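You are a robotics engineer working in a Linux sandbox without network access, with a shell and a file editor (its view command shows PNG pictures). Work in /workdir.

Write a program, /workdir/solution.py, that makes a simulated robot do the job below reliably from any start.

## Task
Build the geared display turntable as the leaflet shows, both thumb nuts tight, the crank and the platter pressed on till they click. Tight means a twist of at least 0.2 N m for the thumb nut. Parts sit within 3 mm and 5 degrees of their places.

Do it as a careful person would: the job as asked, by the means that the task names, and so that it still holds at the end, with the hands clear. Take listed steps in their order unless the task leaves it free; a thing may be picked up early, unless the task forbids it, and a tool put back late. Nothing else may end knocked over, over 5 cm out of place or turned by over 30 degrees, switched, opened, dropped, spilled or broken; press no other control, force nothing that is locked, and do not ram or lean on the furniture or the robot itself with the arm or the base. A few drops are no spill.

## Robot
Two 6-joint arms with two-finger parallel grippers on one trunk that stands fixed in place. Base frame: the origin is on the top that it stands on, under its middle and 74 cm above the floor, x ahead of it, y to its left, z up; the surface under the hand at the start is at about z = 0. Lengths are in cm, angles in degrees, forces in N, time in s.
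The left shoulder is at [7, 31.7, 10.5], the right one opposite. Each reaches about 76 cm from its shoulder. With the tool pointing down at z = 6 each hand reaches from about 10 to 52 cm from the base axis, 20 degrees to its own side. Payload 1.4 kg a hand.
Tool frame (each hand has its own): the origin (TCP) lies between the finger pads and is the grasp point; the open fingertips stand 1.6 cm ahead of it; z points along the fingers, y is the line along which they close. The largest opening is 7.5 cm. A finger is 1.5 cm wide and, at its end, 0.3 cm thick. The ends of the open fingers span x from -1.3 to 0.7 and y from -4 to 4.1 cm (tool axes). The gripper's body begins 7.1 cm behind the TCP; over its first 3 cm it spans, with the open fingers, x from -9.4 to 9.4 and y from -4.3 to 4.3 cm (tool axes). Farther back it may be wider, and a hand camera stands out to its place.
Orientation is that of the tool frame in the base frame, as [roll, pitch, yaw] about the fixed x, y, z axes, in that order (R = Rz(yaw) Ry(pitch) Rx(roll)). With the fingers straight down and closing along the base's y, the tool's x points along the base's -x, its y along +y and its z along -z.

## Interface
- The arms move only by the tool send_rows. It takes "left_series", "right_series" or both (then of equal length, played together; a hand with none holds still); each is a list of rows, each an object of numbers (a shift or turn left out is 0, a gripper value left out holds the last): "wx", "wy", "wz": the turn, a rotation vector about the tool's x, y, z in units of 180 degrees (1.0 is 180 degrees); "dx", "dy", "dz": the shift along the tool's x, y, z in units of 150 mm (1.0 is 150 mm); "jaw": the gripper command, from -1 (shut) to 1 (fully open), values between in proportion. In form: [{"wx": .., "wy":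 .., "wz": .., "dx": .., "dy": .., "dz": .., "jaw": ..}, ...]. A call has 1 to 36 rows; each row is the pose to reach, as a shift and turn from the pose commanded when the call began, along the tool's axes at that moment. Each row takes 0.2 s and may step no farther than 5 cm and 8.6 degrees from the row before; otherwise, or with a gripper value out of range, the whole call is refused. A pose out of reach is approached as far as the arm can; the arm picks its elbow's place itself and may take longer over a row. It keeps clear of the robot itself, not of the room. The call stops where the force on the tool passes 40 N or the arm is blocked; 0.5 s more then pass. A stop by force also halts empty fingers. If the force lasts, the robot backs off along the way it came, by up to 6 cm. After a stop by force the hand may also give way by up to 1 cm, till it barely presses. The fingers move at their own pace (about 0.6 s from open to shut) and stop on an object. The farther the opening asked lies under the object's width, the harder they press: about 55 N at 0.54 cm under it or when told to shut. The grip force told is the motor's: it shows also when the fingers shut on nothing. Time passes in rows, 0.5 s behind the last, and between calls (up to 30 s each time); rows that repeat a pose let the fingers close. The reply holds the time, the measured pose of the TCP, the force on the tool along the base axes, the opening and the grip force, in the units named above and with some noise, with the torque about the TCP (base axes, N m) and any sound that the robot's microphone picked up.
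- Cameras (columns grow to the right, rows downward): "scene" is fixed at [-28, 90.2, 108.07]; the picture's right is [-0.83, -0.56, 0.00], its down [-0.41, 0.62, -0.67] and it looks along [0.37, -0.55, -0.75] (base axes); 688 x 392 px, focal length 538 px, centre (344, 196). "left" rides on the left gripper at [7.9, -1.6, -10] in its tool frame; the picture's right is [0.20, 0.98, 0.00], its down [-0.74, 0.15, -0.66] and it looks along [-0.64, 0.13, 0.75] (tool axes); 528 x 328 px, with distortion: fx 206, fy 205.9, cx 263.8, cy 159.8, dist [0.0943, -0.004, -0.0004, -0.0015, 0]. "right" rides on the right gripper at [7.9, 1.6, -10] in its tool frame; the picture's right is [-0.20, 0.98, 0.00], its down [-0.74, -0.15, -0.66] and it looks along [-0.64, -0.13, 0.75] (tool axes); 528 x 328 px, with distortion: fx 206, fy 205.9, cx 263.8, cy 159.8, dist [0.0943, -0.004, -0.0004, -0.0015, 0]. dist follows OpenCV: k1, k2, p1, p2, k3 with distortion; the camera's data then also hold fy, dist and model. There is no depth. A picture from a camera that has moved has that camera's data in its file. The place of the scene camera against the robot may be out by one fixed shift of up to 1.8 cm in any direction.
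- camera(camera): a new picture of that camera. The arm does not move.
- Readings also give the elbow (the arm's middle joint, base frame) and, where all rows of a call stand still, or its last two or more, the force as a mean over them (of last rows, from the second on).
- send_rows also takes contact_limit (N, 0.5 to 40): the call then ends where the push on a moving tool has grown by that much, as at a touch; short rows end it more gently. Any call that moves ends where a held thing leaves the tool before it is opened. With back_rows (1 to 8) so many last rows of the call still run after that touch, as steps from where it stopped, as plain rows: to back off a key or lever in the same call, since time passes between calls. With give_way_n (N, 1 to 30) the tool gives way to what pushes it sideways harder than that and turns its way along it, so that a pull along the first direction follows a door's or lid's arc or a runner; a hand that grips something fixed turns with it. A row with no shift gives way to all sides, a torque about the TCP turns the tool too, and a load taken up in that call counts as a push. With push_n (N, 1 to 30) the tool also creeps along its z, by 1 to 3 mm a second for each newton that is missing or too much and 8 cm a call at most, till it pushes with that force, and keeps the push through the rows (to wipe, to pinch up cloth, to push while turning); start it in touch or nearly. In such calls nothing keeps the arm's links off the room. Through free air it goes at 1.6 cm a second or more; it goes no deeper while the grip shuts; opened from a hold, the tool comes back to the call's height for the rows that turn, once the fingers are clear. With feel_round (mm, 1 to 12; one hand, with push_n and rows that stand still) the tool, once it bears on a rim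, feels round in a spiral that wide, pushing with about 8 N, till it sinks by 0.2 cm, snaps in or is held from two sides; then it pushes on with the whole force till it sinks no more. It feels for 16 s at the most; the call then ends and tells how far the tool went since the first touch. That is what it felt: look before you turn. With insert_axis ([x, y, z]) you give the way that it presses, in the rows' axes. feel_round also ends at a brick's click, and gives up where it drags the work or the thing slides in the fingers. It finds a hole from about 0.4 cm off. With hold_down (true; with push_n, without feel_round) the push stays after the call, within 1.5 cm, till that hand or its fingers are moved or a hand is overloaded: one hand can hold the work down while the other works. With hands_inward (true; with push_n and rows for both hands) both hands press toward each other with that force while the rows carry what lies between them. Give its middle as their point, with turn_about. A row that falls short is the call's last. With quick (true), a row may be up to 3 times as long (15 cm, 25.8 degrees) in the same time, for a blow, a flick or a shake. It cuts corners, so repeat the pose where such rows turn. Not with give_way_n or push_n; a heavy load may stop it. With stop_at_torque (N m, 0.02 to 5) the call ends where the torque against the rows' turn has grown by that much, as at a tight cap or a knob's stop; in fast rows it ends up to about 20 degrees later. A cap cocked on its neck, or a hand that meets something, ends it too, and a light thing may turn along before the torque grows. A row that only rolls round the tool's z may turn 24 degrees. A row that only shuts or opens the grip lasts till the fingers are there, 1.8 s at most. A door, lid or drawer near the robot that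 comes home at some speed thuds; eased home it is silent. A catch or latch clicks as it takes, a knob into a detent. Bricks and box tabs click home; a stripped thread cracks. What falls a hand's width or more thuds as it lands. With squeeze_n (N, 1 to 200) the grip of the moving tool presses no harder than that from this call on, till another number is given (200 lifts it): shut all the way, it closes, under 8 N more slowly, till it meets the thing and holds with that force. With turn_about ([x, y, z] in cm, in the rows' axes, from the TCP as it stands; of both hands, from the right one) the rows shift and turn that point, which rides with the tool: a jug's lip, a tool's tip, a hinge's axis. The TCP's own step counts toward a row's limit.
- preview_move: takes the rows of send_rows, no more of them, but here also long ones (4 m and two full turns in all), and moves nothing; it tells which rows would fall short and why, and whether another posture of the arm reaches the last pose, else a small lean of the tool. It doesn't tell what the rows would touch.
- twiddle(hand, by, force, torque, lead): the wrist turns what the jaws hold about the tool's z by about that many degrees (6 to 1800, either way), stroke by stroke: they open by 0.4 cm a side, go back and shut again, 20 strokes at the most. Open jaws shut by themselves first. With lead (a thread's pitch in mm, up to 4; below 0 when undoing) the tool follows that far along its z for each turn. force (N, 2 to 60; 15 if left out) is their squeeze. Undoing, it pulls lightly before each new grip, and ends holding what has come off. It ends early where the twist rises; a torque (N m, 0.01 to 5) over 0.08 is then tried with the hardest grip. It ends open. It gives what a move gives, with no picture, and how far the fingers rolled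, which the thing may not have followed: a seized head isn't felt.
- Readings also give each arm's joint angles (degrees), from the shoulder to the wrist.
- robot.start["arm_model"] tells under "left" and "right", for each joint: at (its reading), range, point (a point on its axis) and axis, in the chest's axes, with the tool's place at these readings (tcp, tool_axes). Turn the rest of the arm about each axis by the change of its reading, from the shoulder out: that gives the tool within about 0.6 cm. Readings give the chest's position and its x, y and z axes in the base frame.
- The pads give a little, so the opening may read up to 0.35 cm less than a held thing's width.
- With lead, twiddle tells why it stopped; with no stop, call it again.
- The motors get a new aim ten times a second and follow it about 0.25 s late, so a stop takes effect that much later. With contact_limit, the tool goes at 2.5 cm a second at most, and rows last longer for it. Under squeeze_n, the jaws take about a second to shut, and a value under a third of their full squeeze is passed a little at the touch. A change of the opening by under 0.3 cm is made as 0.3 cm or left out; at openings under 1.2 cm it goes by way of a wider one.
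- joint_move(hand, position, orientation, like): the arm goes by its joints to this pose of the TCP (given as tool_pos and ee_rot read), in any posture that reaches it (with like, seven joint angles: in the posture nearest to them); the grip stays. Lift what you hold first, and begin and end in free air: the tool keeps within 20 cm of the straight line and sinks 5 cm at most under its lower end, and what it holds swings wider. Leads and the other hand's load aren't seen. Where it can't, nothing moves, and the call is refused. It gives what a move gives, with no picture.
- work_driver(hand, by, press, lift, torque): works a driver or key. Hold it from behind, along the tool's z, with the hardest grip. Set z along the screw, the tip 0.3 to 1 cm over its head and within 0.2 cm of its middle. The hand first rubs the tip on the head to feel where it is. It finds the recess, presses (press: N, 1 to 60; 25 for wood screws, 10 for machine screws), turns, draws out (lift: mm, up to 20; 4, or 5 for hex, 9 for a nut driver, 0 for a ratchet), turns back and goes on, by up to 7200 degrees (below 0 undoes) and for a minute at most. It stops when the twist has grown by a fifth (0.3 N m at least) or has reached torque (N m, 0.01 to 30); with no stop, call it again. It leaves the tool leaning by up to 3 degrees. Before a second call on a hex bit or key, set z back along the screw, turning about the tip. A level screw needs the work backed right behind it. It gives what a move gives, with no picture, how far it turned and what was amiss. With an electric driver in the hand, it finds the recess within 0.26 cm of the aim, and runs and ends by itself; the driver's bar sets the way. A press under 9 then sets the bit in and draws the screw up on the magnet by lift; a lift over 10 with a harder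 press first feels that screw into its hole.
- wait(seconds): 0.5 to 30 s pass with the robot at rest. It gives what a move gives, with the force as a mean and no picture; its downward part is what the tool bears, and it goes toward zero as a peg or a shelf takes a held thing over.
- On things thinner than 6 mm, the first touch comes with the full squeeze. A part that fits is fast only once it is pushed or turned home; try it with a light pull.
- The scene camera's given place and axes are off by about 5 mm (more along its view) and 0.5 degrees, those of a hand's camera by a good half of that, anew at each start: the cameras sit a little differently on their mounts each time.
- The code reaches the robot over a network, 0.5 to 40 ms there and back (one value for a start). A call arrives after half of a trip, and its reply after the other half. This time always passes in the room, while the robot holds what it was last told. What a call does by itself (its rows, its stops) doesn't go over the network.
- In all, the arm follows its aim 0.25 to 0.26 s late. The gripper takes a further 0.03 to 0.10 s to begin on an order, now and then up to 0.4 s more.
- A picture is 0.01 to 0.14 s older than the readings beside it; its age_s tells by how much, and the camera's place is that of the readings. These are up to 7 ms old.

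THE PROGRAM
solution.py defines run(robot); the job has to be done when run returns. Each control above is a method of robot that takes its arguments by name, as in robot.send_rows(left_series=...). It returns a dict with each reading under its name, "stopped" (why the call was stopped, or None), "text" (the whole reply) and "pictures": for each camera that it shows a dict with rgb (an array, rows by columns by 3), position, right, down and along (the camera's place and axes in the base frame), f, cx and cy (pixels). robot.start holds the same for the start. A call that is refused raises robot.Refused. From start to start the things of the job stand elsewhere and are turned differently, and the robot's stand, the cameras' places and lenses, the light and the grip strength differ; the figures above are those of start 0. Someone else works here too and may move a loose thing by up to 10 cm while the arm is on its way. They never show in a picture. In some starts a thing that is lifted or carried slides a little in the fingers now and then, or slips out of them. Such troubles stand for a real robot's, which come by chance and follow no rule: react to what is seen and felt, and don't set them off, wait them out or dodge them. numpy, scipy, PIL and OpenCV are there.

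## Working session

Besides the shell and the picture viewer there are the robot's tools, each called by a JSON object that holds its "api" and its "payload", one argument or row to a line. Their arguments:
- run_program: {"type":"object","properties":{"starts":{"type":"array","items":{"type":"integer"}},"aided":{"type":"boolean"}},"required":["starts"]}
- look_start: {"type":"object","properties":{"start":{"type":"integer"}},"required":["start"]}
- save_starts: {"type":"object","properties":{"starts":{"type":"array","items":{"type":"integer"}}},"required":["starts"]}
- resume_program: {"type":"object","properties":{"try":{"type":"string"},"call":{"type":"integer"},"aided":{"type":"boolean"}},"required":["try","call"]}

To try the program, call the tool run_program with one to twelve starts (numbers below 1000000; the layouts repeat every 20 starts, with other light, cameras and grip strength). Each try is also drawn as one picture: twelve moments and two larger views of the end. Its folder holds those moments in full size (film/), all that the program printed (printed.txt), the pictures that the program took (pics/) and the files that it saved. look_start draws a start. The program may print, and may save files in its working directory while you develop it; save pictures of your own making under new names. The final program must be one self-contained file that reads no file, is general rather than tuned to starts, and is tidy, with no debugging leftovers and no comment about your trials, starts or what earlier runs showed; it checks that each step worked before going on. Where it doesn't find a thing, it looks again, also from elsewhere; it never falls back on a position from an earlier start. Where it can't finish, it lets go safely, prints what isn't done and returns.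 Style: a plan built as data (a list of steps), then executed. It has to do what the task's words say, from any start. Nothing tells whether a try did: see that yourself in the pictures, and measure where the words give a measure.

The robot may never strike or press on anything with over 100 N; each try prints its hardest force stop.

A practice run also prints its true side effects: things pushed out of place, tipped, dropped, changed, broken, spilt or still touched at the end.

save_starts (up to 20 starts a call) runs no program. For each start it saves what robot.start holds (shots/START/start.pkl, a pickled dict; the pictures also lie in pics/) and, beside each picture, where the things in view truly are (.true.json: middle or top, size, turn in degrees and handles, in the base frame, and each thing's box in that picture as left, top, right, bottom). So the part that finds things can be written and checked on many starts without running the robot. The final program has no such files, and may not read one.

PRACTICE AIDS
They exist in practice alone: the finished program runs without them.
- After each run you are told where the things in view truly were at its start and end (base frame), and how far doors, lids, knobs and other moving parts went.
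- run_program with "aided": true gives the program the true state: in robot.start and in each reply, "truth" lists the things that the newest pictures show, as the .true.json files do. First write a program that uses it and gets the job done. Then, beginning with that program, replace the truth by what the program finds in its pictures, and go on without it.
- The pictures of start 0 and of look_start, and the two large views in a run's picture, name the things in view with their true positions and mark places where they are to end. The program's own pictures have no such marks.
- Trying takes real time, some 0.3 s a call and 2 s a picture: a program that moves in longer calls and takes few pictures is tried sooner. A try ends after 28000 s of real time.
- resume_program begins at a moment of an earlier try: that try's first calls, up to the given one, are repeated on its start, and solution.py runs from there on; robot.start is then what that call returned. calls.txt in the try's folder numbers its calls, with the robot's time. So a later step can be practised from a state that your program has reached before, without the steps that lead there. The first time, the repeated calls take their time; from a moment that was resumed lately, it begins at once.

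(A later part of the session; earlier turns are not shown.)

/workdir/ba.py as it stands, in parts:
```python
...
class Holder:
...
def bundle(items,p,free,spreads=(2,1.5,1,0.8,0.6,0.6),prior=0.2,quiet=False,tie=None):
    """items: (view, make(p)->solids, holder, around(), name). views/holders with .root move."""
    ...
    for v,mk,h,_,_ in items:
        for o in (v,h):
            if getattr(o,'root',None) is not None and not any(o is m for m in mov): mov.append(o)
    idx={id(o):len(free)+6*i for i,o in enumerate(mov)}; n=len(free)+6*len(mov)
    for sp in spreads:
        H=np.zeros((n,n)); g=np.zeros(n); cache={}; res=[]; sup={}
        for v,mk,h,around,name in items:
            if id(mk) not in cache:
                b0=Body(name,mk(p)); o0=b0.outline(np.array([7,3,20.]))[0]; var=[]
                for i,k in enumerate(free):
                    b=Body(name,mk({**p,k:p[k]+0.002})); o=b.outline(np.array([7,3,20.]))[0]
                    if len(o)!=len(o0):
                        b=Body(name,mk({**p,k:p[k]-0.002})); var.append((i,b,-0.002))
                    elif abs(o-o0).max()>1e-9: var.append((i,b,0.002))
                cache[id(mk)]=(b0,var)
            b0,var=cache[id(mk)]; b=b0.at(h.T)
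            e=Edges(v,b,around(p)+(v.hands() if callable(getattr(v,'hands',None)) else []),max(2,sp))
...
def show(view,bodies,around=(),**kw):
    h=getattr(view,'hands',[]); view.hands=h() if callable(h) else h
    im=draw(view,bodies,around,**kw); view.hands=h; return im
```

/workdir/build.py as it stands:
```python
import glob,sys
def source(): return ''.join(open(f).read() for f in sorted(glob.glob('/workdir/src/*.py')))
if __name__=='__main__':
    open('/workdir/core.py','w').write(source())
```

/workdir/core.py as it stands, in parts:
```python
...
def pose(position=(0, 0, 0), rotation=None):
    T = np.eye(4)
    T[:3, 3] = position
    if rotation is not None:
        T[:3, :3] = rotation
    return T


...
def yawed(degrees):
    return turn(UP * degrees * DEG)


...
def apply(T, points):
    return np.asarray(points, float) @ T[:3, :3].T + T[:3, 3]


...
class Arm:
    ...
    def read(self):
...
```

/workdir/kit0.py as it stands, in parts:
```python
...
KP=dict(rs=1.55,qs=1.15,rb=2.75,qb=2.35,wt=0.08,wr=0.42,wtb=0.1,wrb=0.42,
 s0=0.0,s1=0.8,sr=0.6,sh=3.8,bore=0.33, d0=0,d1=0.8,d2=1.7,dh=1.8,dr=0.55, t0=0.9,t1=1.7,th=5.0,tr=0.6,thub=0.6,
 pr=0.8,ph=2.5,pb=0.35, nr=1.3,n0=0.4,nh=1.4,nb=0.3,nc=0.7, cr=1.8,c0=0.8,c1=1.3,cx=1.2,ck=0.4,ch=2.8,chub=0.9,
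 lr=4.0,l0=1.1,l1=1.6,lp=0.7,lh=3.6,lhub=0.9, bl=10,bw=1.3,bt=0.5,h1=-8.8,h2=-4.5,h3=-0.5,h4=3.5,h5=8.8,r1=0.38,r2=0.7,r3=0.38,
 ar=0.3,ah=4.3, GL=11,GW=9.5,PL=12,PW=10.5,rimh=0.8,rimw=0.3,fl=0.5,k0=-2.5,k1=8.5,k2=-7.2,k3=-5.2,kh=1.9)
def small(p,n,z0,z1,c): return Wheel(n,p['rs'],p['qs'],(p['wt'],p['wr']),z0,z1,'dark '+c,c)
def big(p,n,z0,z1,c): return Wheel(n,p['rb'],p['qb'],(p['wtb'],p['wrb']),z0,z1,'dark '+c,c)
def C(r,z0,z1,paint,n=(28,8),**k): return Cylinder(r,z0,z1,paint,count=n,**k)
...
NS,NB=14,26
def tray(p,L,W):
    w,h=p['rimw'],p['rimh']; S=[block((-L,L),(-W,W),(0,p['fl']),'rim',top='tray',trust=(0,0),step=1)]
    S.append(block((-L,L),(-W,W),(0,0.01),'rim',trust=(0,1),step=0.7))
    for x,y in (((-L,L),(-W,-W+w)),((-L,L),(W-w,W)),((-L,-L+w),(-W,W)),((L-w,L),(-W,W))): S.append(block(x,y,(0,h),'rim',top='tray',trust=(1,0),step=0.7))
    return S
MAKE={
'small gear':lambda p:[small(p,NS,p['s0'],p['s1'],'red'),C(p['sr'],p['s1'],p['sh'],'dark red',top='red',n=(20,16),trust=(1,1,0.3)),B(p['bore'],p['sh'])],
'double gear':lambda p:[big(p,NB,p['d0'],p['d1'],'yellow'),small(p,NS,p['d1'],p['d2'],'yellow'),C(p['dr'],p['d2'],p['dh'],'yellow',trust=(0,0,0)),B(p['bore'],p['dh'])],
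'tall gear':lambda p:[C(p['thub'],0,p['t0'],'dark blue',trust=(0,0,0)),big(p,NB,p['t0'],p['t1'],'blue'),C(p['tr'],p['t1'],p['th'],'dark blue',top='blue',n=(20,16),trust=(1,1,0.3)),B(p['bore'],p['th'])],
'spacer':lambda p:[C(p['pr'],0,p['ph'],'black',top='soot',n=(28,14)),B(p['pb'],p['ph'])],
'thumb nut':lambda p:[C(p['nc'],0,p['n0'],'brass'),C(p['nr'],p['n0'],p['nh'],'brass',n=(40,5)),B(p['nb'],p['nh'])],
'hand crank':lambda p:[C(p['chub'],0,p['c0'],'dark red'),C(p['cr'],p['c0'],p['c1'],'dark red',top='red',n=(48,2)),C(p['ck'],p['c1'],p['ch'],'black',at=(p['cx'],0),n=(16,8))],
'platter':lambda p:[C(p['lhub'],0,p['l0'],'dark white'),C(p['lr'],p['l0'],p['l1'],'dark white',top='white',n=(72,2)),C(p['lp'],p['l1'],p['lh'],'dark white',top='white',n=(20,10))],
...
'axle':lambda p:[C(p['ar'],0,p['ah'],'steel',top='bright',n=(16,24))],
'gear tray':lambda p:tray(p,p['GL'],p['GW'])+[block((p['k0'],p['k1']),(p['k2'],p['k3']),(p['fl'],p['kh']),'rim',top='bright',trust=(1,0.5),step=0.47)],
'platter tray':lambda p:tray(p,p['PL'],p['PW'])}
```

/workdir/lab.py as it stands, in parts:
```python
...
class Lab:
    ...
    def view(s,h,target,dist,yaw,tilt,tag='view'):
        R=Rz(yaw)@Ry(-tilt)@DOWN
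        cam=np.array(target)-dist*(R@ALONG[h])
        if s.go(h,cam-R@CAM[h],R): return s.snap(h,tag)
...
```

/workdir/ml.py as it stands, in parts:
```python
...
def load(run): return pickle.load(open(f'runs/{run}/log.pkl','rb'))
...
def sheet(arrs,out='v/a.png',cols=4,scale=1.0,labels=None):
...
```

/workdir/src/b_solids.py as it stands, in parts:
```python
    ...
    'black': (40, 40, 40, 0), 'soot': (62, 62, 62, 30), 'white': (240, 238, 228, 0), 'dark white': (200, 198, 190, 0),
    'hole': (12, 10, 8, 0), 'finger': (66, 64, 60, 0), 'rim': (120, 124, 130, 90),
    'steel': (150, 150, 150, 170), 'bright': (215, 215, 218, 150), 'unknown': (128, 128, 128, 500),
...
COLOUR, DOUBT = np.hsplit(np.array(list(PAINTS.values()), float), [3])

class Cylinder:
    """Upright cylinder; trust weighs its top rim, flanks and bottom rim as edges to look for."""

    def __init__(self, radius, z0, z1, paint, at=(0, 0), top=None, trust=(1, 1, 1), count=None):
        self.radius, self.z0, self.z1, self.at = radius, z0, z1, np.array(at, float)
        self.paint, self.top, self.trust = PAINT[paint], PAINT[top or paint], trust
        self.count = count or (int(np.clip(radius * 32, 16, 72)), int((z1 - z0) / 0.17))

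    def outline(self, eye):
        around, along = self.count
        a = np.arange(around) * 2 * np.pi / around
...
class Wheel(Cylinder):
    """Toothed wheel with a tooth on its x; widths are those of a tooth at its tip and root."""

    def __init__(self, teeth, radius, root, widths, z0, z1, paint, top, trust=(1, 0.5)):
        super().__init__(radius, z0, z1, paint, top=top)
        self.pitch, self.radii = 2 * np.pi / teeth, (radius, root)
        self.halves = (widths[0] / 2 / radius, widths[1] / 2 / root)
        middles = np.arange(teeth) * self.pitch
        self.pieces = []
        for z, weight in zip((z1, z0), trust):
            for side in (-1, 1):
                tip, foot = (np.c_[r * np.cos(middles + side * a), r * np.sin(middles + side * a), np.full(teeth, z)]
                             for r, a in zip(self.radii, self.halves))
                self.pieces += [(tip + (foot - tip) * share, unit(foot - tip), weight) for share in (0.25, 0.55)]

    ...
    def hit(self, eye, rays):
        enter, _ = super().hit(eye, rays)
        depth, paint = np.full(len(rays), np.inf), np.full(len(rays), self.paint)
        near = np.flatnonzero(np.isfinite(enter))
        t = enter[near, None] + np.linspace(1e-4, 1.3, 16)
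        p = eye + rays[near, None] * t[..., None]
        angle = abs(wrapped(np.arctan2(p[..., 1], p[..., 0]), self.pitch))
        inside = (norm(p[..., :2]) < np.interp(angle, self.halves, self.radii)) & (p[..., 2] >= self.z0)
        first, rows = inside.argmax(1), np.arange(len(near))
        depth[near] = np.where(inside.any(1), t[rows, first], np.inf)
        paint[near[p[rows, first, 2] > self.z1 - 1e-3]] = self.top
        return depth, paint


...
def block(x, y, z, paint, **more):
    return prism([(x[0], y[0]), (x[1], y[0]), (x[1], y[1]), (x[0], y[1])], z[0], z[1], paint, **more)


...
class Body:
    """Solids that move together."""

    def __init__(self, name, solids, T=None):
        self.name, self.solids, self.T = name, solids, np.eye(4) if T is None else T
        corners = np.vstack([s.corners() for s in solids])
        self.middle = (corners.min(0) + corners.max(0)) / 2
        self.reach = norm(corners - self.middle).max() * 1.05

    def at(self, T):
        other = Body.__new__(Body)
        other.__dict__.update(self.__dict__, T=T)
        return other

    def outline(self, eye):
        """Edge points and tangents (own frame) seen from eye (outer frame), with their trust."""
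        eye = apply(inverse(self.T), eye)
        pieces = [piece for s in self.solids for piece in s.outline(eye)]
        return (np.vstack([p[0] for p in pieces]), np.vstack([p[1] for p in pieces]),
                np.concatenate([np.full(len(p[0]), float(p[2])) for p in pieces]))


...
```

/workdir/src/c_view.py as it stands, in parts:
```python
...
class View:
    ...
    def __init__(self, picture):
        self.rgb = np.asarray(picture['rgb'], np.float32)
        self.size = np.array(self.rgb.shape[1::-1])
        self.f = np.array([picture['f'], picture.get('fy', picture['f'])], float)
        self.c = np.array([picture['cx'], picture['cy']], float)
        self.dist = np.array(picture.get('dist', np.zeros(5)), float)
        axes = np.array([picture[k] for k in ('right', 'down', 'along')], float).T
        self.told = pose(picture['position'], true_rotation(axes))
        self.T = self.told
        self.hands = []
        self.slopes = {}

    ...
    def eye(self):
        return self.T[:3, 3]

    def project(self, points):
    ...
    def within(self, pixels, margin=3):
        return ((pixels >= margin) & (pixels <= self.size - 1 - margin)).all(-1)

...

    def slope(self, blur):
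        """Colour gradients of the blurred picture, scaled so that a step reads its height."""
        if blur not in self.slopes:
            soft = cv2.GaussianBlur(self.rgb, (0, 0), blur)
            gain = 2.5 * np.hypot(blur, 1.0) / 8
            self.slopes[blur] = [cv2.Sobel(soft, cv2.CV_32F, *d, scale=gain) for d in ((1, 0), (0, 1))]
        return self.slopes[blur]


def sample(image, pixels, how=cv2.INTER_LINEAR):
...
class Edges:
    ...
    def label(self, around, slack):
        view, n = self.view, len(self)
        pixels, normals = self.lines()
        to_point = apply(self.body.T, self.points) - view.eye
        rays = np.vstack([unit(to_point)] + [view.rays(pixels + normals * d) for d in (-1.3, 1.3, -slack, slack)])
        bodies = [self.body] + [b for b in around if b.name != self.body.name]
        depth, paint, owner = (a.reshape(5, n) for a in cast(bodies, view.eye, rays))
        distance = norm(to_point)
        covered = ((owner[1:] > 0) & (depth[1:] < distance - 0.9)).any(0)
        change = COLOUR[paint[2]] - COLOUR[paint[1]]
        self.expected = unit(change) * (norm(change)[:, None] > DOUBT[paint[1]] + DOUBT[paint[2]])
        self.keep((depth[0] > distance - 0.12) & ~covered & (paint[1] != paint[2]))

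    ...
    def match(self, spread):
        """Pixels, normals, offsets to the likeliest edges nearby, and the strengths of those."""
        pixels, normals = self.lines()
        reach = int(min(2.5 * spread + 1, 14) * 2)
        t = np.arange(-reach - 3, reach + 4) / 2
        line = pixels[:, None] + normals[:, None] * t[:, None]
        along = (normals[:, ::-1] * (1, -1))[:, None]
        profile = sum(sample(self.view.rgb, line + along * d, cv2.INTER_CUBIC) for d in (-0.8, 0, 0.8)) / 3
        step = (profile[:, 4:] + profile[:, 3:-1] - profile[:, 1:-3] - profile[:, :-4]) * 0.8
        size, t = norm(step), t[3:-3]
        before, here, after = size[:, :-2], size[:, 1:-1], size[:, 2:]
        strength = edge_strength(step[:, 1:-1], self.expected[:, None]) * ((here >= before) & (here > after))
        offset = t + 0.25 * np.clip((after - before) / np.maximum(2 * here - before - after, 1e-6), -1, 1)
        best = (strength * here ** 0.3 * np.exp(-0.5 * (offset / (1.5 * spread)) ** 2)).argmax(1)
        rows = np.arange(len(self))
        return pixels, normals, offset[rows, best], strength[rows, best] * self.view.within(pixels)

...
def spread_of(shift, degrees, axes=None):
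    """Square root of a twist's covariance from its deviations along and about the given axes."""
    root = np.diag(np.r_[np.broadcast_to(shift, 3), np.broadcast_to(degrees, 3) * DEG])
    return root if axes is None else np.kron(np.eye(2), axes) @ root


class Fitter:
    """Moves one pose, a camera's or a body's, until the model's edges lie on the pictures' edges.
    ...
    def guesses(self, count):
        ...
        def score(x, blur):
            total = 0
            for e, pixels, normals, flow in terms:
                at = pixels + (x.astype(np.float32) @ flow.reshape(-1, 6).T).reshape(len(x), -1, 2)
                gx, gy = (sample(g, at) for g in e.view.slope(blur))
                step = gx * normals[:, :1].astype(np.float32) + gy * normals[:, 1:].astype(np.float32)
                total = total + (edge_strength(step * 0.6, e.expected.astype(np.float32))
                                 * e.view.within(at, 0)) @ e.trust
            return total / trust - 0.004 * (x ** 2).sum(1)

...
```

View /workdir/v/a.png

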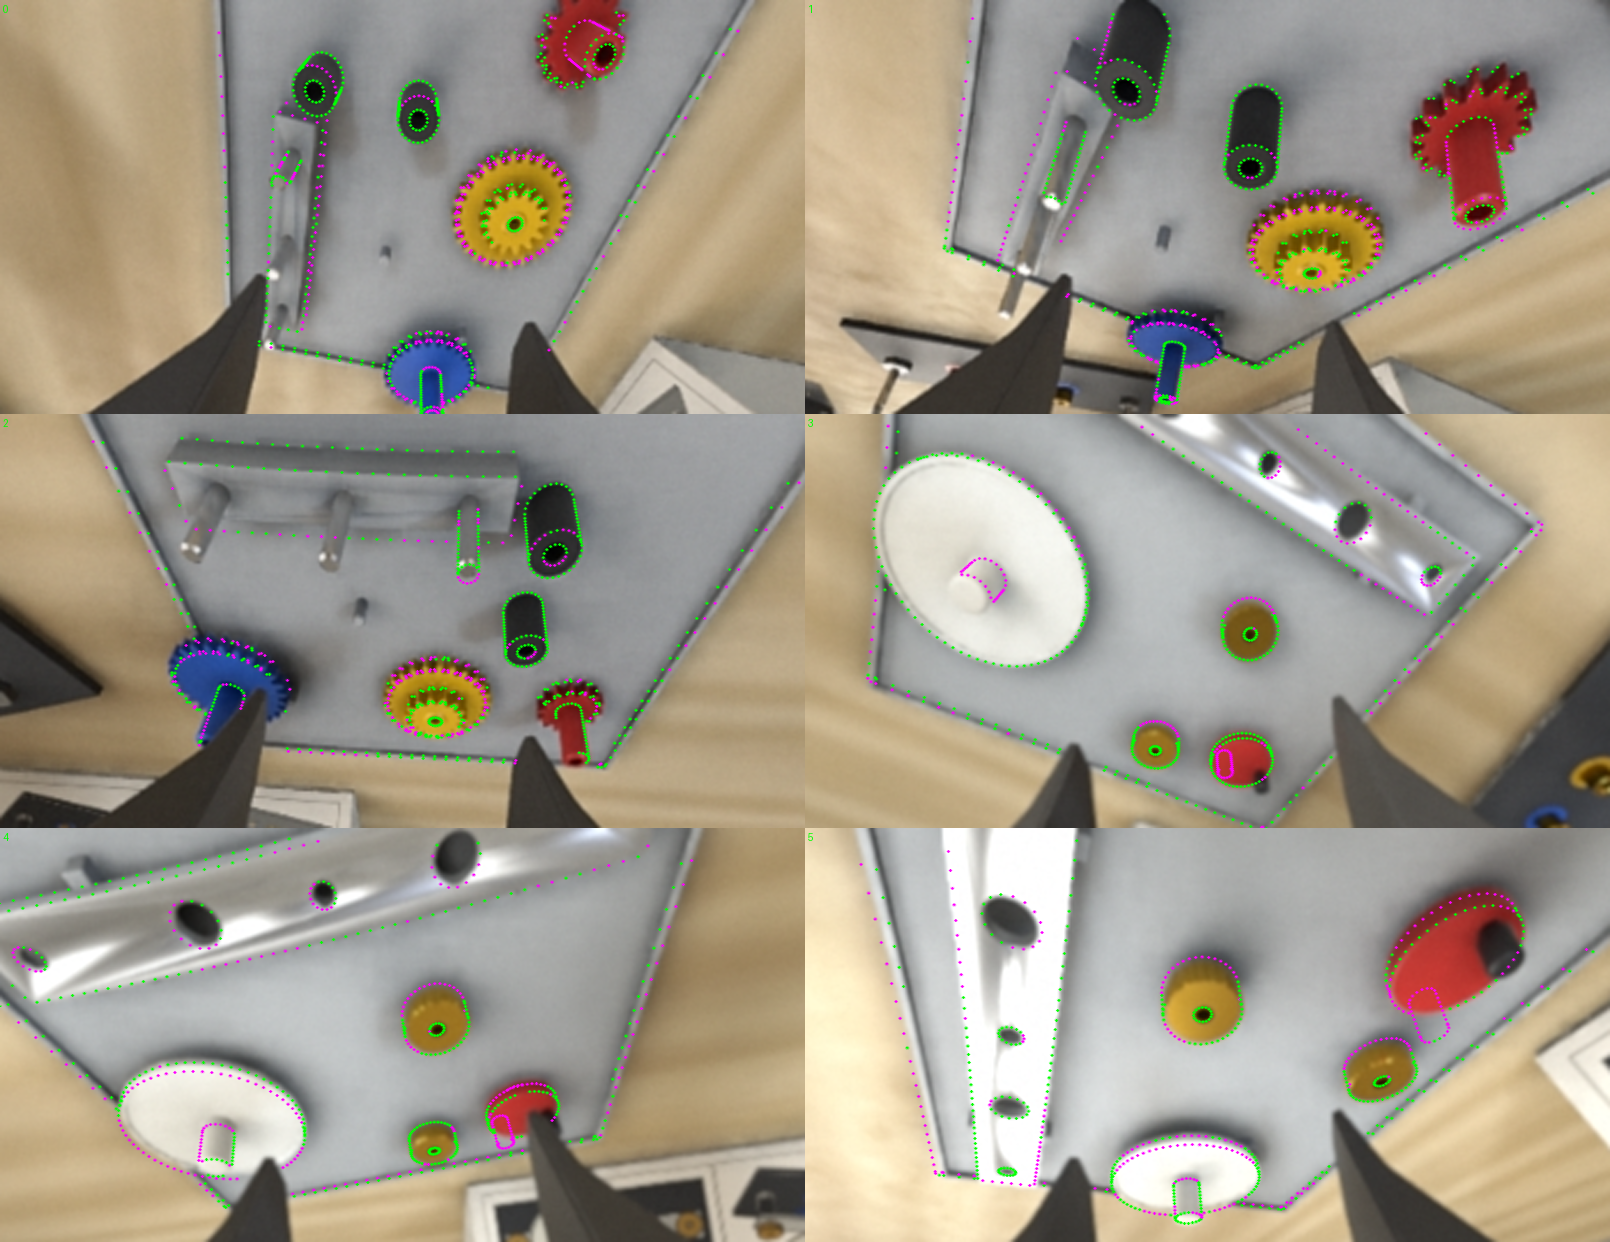

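```bash
cd /workdir; cat > t9.py <<'E'
from kit0 import *
import kit0
out=pickle.load(open('v/tray_views.pkl','rb'))
# tooth count and phase by unwrapping
for run,(W,H) in out.items():
  for h in H:
    if 'gear' in h.name and 'tray' not in h.name:
      for r,z in {'small gear':[(1.35,.8)],'double gear':[(2.55,.8),(1.35,1.7)],'tall gear':[(2.55,1.7)]}[h.name]:
        a=np.arange(720)*np.pi/360; tot=0
        for v in W[:8]:
            px=v.project(apply(h.T,np.c_[r*np.cos(a),r*np.sin(a),0*a+z])); c=sample(v.rgb,px); s=(c.max(1)-c.min(1))
            s=(s-s.mean())*v.within(px); tot=tot+np.fft.rfft(s)
        k=np.argmax(abs(tot[8:40]))+8; print(run,h.name,r,k,'phase',round(-np.angle(tot[k])/k/DEG,2),'amp',(abs(tot[k-1:k+2])/720/8).round(1))
E
python t9.py
```

```text
005_start1 small gear 1.35 14 phase 0.08 amp [0.7 3.8 1.1]
005_start1 double gear 2.55 26 phase -6.87 amp [2.1 4.2 2. ]
005_start1 double gear 1.35 14 phase 0.47 amp [0.9 3.  1.2]
005_start1 tall gear 2.55 8 phase -4.55 amp [0.7 1.2 0.7]
005_start3 small gear 1.35 14 phase -0.31 amp [1.  4.2 1.2]
005_start3 double gear 2.55 26 phase -6.73 amp [0.5 4.7 1.2]
005_start3 double gear 1.35 14 phase 0.13 amp [0.8 2.2 0.7]
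005_start3 tall gear 2.55 25 phase -3.99 amp [1.  1.6 1.4]
```

```bash
cd /workdir; python - <<'E'
s=open('src/b_solids.py').read()
s=s.replace('''    """Toothed wheel with a tooth on its x; widths are those of a tooth at its tip and root."""

    def __init__(self, teeth, radius, root, widths, z0, z1, paint, top, trust=(1, 0.5)):''','''    """Toothed wheel; widths are a tooth's at its tip and root, phase is the first tooth's place in pitches."""

    def __init__(self, teeth, radius, root, widths, z0, z1, paint, top, phase=0.0, trust=(1, 0.5)):''')
s=s.replace("        middles = np.arange(teeth) * self.pitch\n","        self.first = phase * self.pitch\n        middles = self.first + np.arange(teeth) * self.pitch\n")
s=s.replace("np.arctan2(p[..., 1], p[..., 0]), self.pitch)","np.arctan2(p[..., 1], p[..., 0]) - self.first, self.pitch)")
open('src/b_solids.py','w').write(s)
s=open('kit0.py').read()
s=s.replace("z0,z1,'dark '+c,c)\ndef C","z0,z1,'dark '+c,c,0.5)\ndef C").replace("at=(p['cx'],0)","at=(0,p['cx'])").replace("rimh=0.8","rimh=0.7").replace("k2=-7.2,k3=-5.2","k2=-7.1,k3=-5.3").replace('n0=0.4','n0=0.55')
open('kit0.py','w').write(s)
E
python build.py
cat > t9.py <<'E'
from kit0 import *
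out=pickle.load(open('v/tray_views.pkl','rb'))
P=dict(KP); items=[]
for run,(W,H) in out.items():
    if run=='005_start1':
        g=[h for h in H if h.name=='gear tray'][0]
        for x in (3,7):
            h=Holder(g.T@pose((x,-6.2,0.8)),spread_of((.05,.05,.01),.05)); h.name='axle'; H.append(h)
    for v in W: v.mean=v.T.copy(); v.hands=(lambda f:lambda:f)(v.fixed); v.root=spread_of(.5,1)
    for h in H:
        if h.name=='tall gear':
            for v in W: v.hands=v.fixed
            best=None
            for a in (0,4.6,9.2):
                f=Fitter(W[:8],[],spread_of((.2,.2,.1),(4,4,2)),body=Body('x',MAKE[h.name](P),h.T@pose(rotation=yawed(a)))).run(3)
                if best is None or f.found>best.found: best=f
            h.T=best.T; h.mean=h.T.copy(); print(best.share,best.T[:3,2:].T)
            for v in W: v.hands=(lambda f:lambda:f)(v.fixed)
    def mkar(H,side,me):
        memo={}
        def ar(p):
            if memo.get('p')!=p: memo['p']=dict(p); memo['b']={id(h):Body('o',MAKE[h.name](p)) for h in H}
            return [memo['b'][id(h)].at(h.T) for h in H if h is not me and (side=='left')==(h.T[1,3]>5)]
        return ar
    for h in H:
        side='left' if h.T[1,3]>5 else 'right'; ar=mkar(H,side,h)
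        items+=[(v,MAKE[h.name],h,ar,h.name) for v in W if v.h==side]
free=[k for k in P if k not in ('s0','d0','dr','thub','nc','chub','lhub','fl','GL','PL','bl','lr')]
P=bundle(items,P,free,spreads=(2.5,2,1.5,1,0.8,0.7,0.6,0.6),prior=0.2)
res=[]
for run,(W,H) in out.items():
    for v in W:
        v.hands=v.fixed; v.slopes={}; v.bodies=[Body(f'{h.name}{i}',MAKE[h.name](P),h.T) for i,h in enumerate(H) if (v.h=='left')==(h.T[1,3]>5)]
pickle.dump((out,P),open('v/tray_views2.pkl','wb'))
W=out['005_start3'][0]
sheet([show(v,v.bodies,scale=2.3,crop=(90,0,440,180)) for v in (W[1],W[7],W[5],W[9],W[13],W[14])],cols=2)
E
time python t9.py
```

```text
0.5713545322197869 [[-0.   -0.01  1.  ]
 [31.61 13.55  0.4 ]]
0.5631344119229378 [[-0.03 -0.09  1.  ]
 [31.8  20.83  0.5 ]]
median |off| 0.187 {'axle': 0.77, 'small gear': 0.72, 'double gear': 0.85, 'tall gear': 0.73, 'spacer': 0.9, 'bridge': 0.85, 'thumb nut': 0.88, 'hand crank': 0.6, 'platter': 0.85, 'platter tray': 0.51, 'gear tray': 0.59}
rs=1.602(0.18) qs=1.149(0.18) rb=2.795(0.19) qb=2.339(0.19) wt=0.180(0.09) wr=0.418(0.10) wtb=0.232(0.07) wrb=0.390(0.07) s1=0.698(0.02) sr=0.570(0.01) sh=3.691(0.02) bore=0.280(0.01) d1=0.731(0.01) d2=1.629(0.02) dh=1.724(0.02) t0=1.056(0.05) t1=1.715(0.04) th=5.037(0.04) tr=0.542(0.01) pr=0.784(0.00) ph=2.430(0.01) pb=0.320(0.01) nr=1.249(0.00) n0=0.520(0.02) nh=1.369(0.02) nb=0.280(0.01) cr=1.763(0.01) c0=0.426(0.03) c1=1.126(0.03) cx=1.019(0.05) ck=0.386(0.03) ch=2.610(0.05) l0=1.286(0.02) l1=1.280(0.02) lp=0.684(0.01) lh=3.607(0.03) bw=1.322(0.00) bt=0.553(0.02) h1=-8.805(0.03) h2=-4.492(0.02) h3=-0.500(0.02) h4=3.477(0.02) h5=8.769(0.03) r1=0.324(0.01) r2=0.631(0.00) r3=0.328(0.01) ar=0.294(0.00) ah=4.270(0.02) GW=9.393(0.01) PW=10.349(0.01) rimh=0.645(0.02) rimw=0.021(0.01) k0=-2.446(0.02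) k1=8.451(0.04) k2=-7.065(0.01) k3=-5.471(0.01) kh=1.899(0.02)
real	0m42.137s
user	0m38.442s
sys	0m3.647s
```

View /workdir/v/a.png

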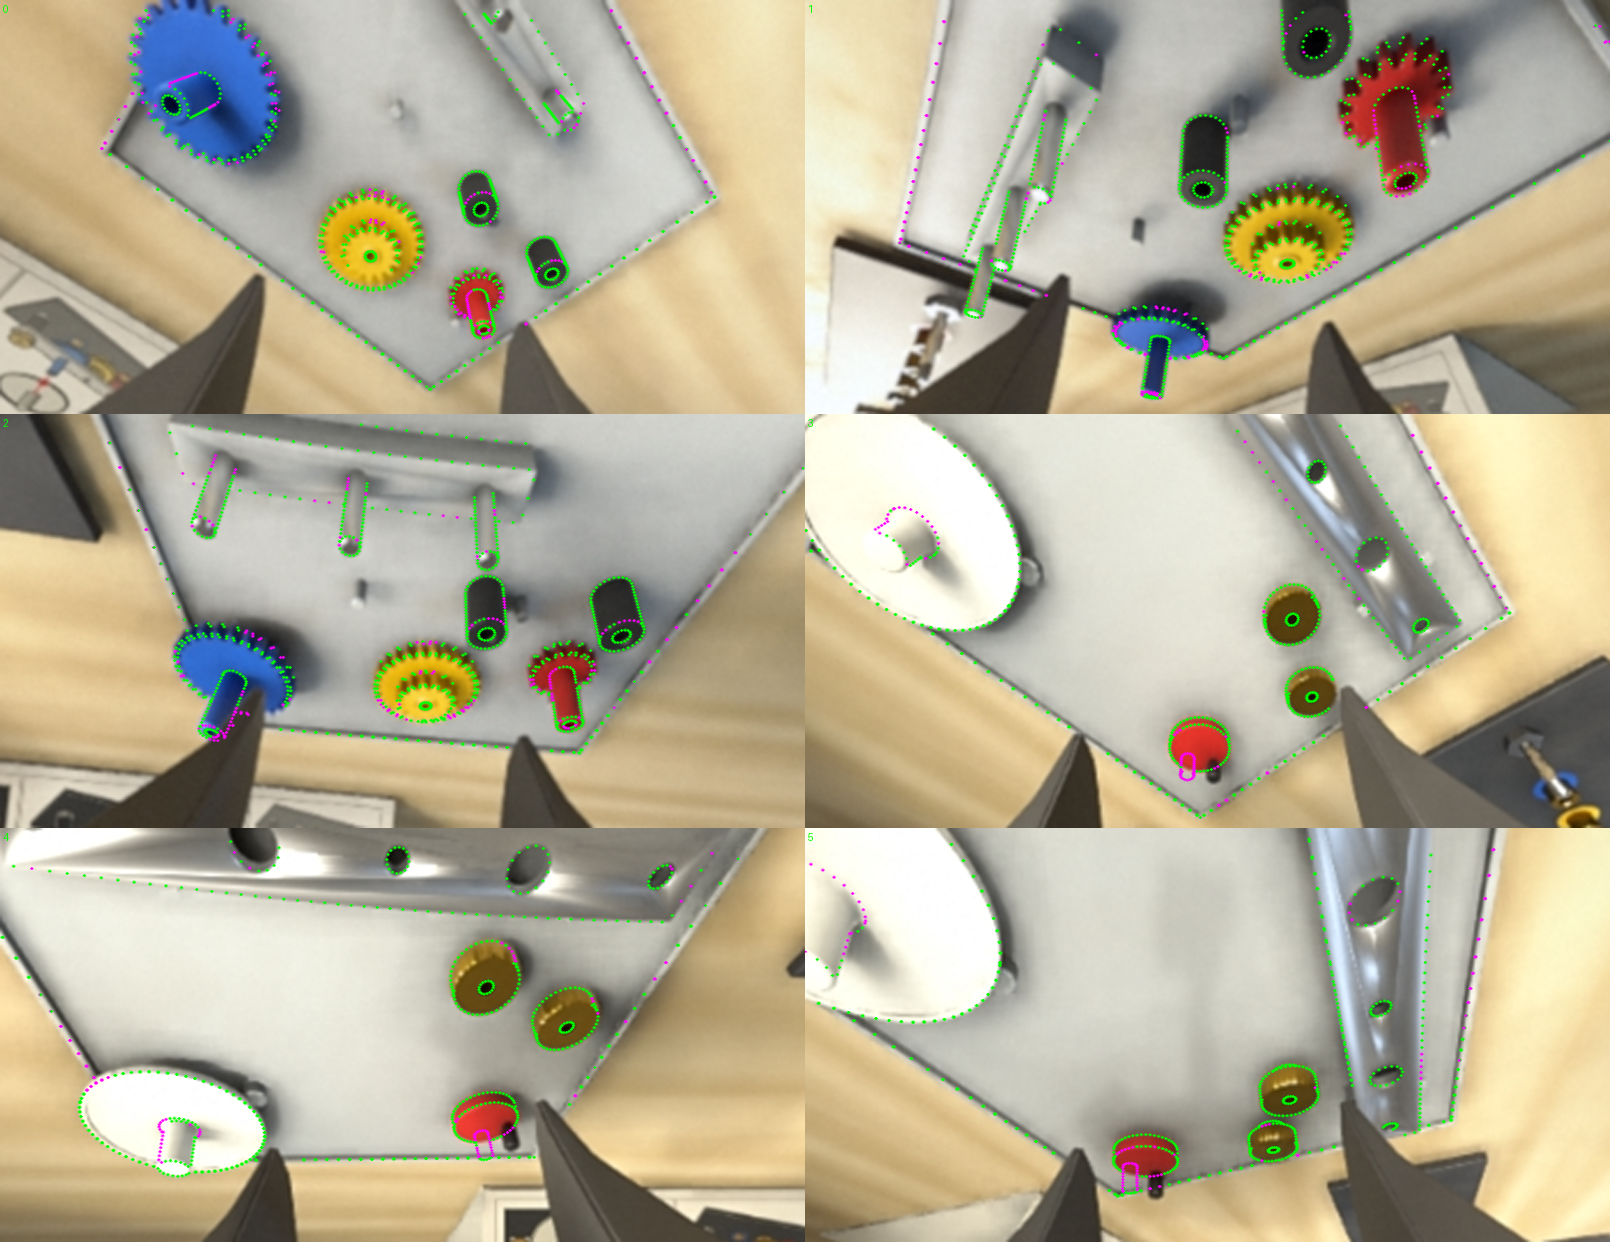

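```bash
cd /workdir; python - <<'E'
s=open('src/b_solids.py').read()
s=s.replace('''    """Solids that move together."""

    def __init__(self, name, solids, T=None):
        self.name, self.solids, self.T = name, solids, np.eye(4) if T is None else T
''','''    """Solids that move together; by_tint if its edges are to be sought by hue alone."""

    def __init__(self, name, solids, T=None, by_tint=False):
        self.name, self.solids, self.by_tint = name, solids, by_tint
        self.T = np.eye(4) if T is None else T
''')
s=s.replace("'rim': (120, 124, 130, 90),","'rack': (130, 134, 140, 90),")
s=s.replace('''

class Cylinder:''','''

def tint(rgb):
    """Colour with the brightness taken out."""
    return 700 * (rgb + 10) / (rgb.sum(-1, keepdims=True) + 30)


class Cylinder:''',1)
open('src/b_solids.py','w').write(s)
s=open('src/c_view.py').read()
s=s.replace("        self.size = np.array(self.rgb.shape[1::-1])\n","        self.images = (self.rgb, tint(self.rgb))\n        self.size = np.array(self.rgb.shape[1::-1])\n")
s=s.replace('''    def slope(self, blur):
        """Colour gradients of the blurred picture, scaled so that a step reads its height."""
        if blur not in self.slopes:
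            soft = cv2.GaussianBlur(self.rgb, (0, 0), blur)
            gain = 2.5 * np.hypot(blur, 1.0) / 8
            self.slopes[blur] = [cv2.Sobel(soft, cv2.CV_32F, *d, scale=gain) for d in ((1, 0), (0, 1))]
        return self.slopes[blur]
''','''    def slope(self, blur, by_tint):
        """Colour gradients of the blurred picture, scaled so that a step reads its height."""
        if (blur, by_tint) not in self.slopes:
            soft = cv2.GaussianBlur(self.images[by_tint], (0, 0), blur)
            gain = 2.5 * np.hypot(blur, 1.0) / 8
            self.slopes[blur, by_tint] = [cv2.Sobel(soft, cv2.CV_32F, *d, scale=gain) for d in ((1, 0), (0, 1))]
        return self.slopes[blur, by_tint]
''')
s=s.replace("e.view.slope(blur))","e.view.slope(blur, e.body.by_tint))")
s=s.replace("        change = COLOUR[paint[2]] - COLOUR[paint[1]]\n","        colour = tint(COLOUR) if self.body.by_tint else COLOUR\n        change = colour[paint[2]] - colour[paint[1]]\n")
s=s.replace("        profile = sum(sample(self.view.rgb, line","        image = self.view.images[self.body.by_tint]\n        profile = sum(sample(image, line")
open('src/c_view.py','w').write(s)
s=open('kit0.py').read()
a=s.index('def tray'); b=s.index('MAKE=')
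s=s[:a]+"def tray(p,L,W): return [block((-L,L),(-W,W),(0,p['fl']),'tray',trust=(0,1),step=0.71)]+[block(x,y,(0,p['rimh']),'tray',trust=(1,0),step=0.71) for x,y in (((-L,L),(-W,-W+.3)),((-L,L),(W-.3,W)),((-L,-L+.3),(-W,W)),((L-.3,L),(-W,W)))]\n"+s[b:]
s=s.replace("at=(0,p['cx'])","at=(-p['cx'],0)").replace("""+[block((p['k0'],p['k1']),(p['k2'],p['k3']),(p['fl'],p['kh']),'rim',top='bright',trust=(1,0.5),step=0.47)],""",""",'rack':lambda p:[block((p['k0'],p['k1']),(p['k2'],p['k3']),(p['fl'],p['kh']),'rack',top='bright',trust=(1,0.5),step=0.47)],""")
open('kit0.py','w').write(s)
s=open('ba.py').read()
s=s.replace("b0=Body(name,mk(p));","b0=Body(name,mk(p),by_tint='tray' in name);")
open('ba.py','w').write(s)
s=open('t9.py').read()
s=s.replace("out=pickle.load(open('v/tray_views.pkl','rb'))\nP=dict(KP);","out,P=pickle.load(open('v/tray_views2.pkl','rb'))\nP.update(GW=9.5,PW=10.5,rimh=0.8,l0=1.2,l1=1.6,ch=2.8,cx=1.2,rs=1.55,rb=2.75,qs=1.15,qb=2.35,t0=1.0);")
s=s.replace("    if run=='005_start1':","    for v in W: v.images=(v.rgb,tint(v.rgb))\n    if 0:")
s=s.replace("        items+=[(v,MAKE[h.name],h,ar,h.name) for v in W if v.h==side]","        items+=[(v,MAKE[h.name],h,ar,h.name) for v in W if v.h==side]\n        if h.name=='gear tray': items+=[(v,MAKE['rack'],h,mkar(H,side,None),'rack') for v in W if v.h==side]")
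s=s.replace("'GL','PL','bl','lr')","'bl','rimw','rs','rb','qs','qb')").replace("open('v/tray_views2.pkl','wb')","open('v/tray_views3.pkl','wb')").replace("MAKE[h.name](P),h.T) for i,h","MAKE[h.name](P),h.T,'tray' in h.name) for i,h")
s=s.replace("for a in (0,4.6,9.2)","for a in (0,3.5,7,10.5)").replace("(W[1],W[7],W[5],W[9],W[13],W[14])","(W[1],W[6],W[10],W[9],W[13],W[14])")
open('t9.py','w').write(s)
E
python build.py; time python t9.py
```

```text
0.7807505091834401 [[ 0.   -0.02  1.  ]
 [31.61 13.73  0.42]]
0.7282072445923676 [[-0.03 -0.09  1.  ]
 [31.86 20.74  0.5 ]]
median |off| 0.182 {'axle': 0.68, 'small gear': 0.73, 'double gear': 0.85, 'tall gear': 0.75, 'spacer': 0.9, 'bridge': 0.86, 'thumb nut': 0.89, 'hand crank': 0.82, 'platter': 0.85, 'platter tray': 0.89, 'gear tray': 0.88, 'rack': 0.86}
wt=0.215(0.02) wr=0.398(0.03) wtb=0.236(0.02) wrb=0.379(0.02) s1=0.700(0.02) sr=0.567(0.01) sh=3.673(0.02) bore=0.282(0.00) d1=0.742(0.01) d2=1.636(0.02) dh=1.730(0.02) t0=1.068(0.05) t1=1.725(0.04) th=5.025(0.04) tr=0.542(0.01) pr=0.779(0.00) ph=2.409(0.01) pb=0.318(0.01) nr=1.247(0.00) n0=0.469(0.02) nh=1.330(0.02) nb=0.278(0.01) cr=1.765(0.01) c0=0.389(0.03) c1=1.101(0.03) cx=1.194(0.01) ck=0.406(0.01) ch=2.652(0.03) lr=4.026(0.01) l0=1.235(0.02) l1=1.228(0.02) lp=0.690(0.01) lh=3.552(0.03) bw=1.323(0.00) bt=0.486(0.02) h1=-8.791(0.03) h2=-4.491(0.02) h3=-0.500(0.02) h4=3.484(0.02) h5=8.764(0.03) r1=0.325(0.01) r2=0.632(0.00) r3=0.329(0.01) ar=0.293(0.00) ah=4.202(0.02) GL=11.030(0.02) GW=9.499(0.02) PL=12.011(0.02) PW=10.486(0.02) rimh=0.853(0.02) k0=-2.398(0.02) k1=8.427(0.04) k2=-6.994(0.02) k3=-5.407(0.02) kh=1.873(0.02)
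real	0m41.858s
user	0m37.516s
sys	0m4.319s
```

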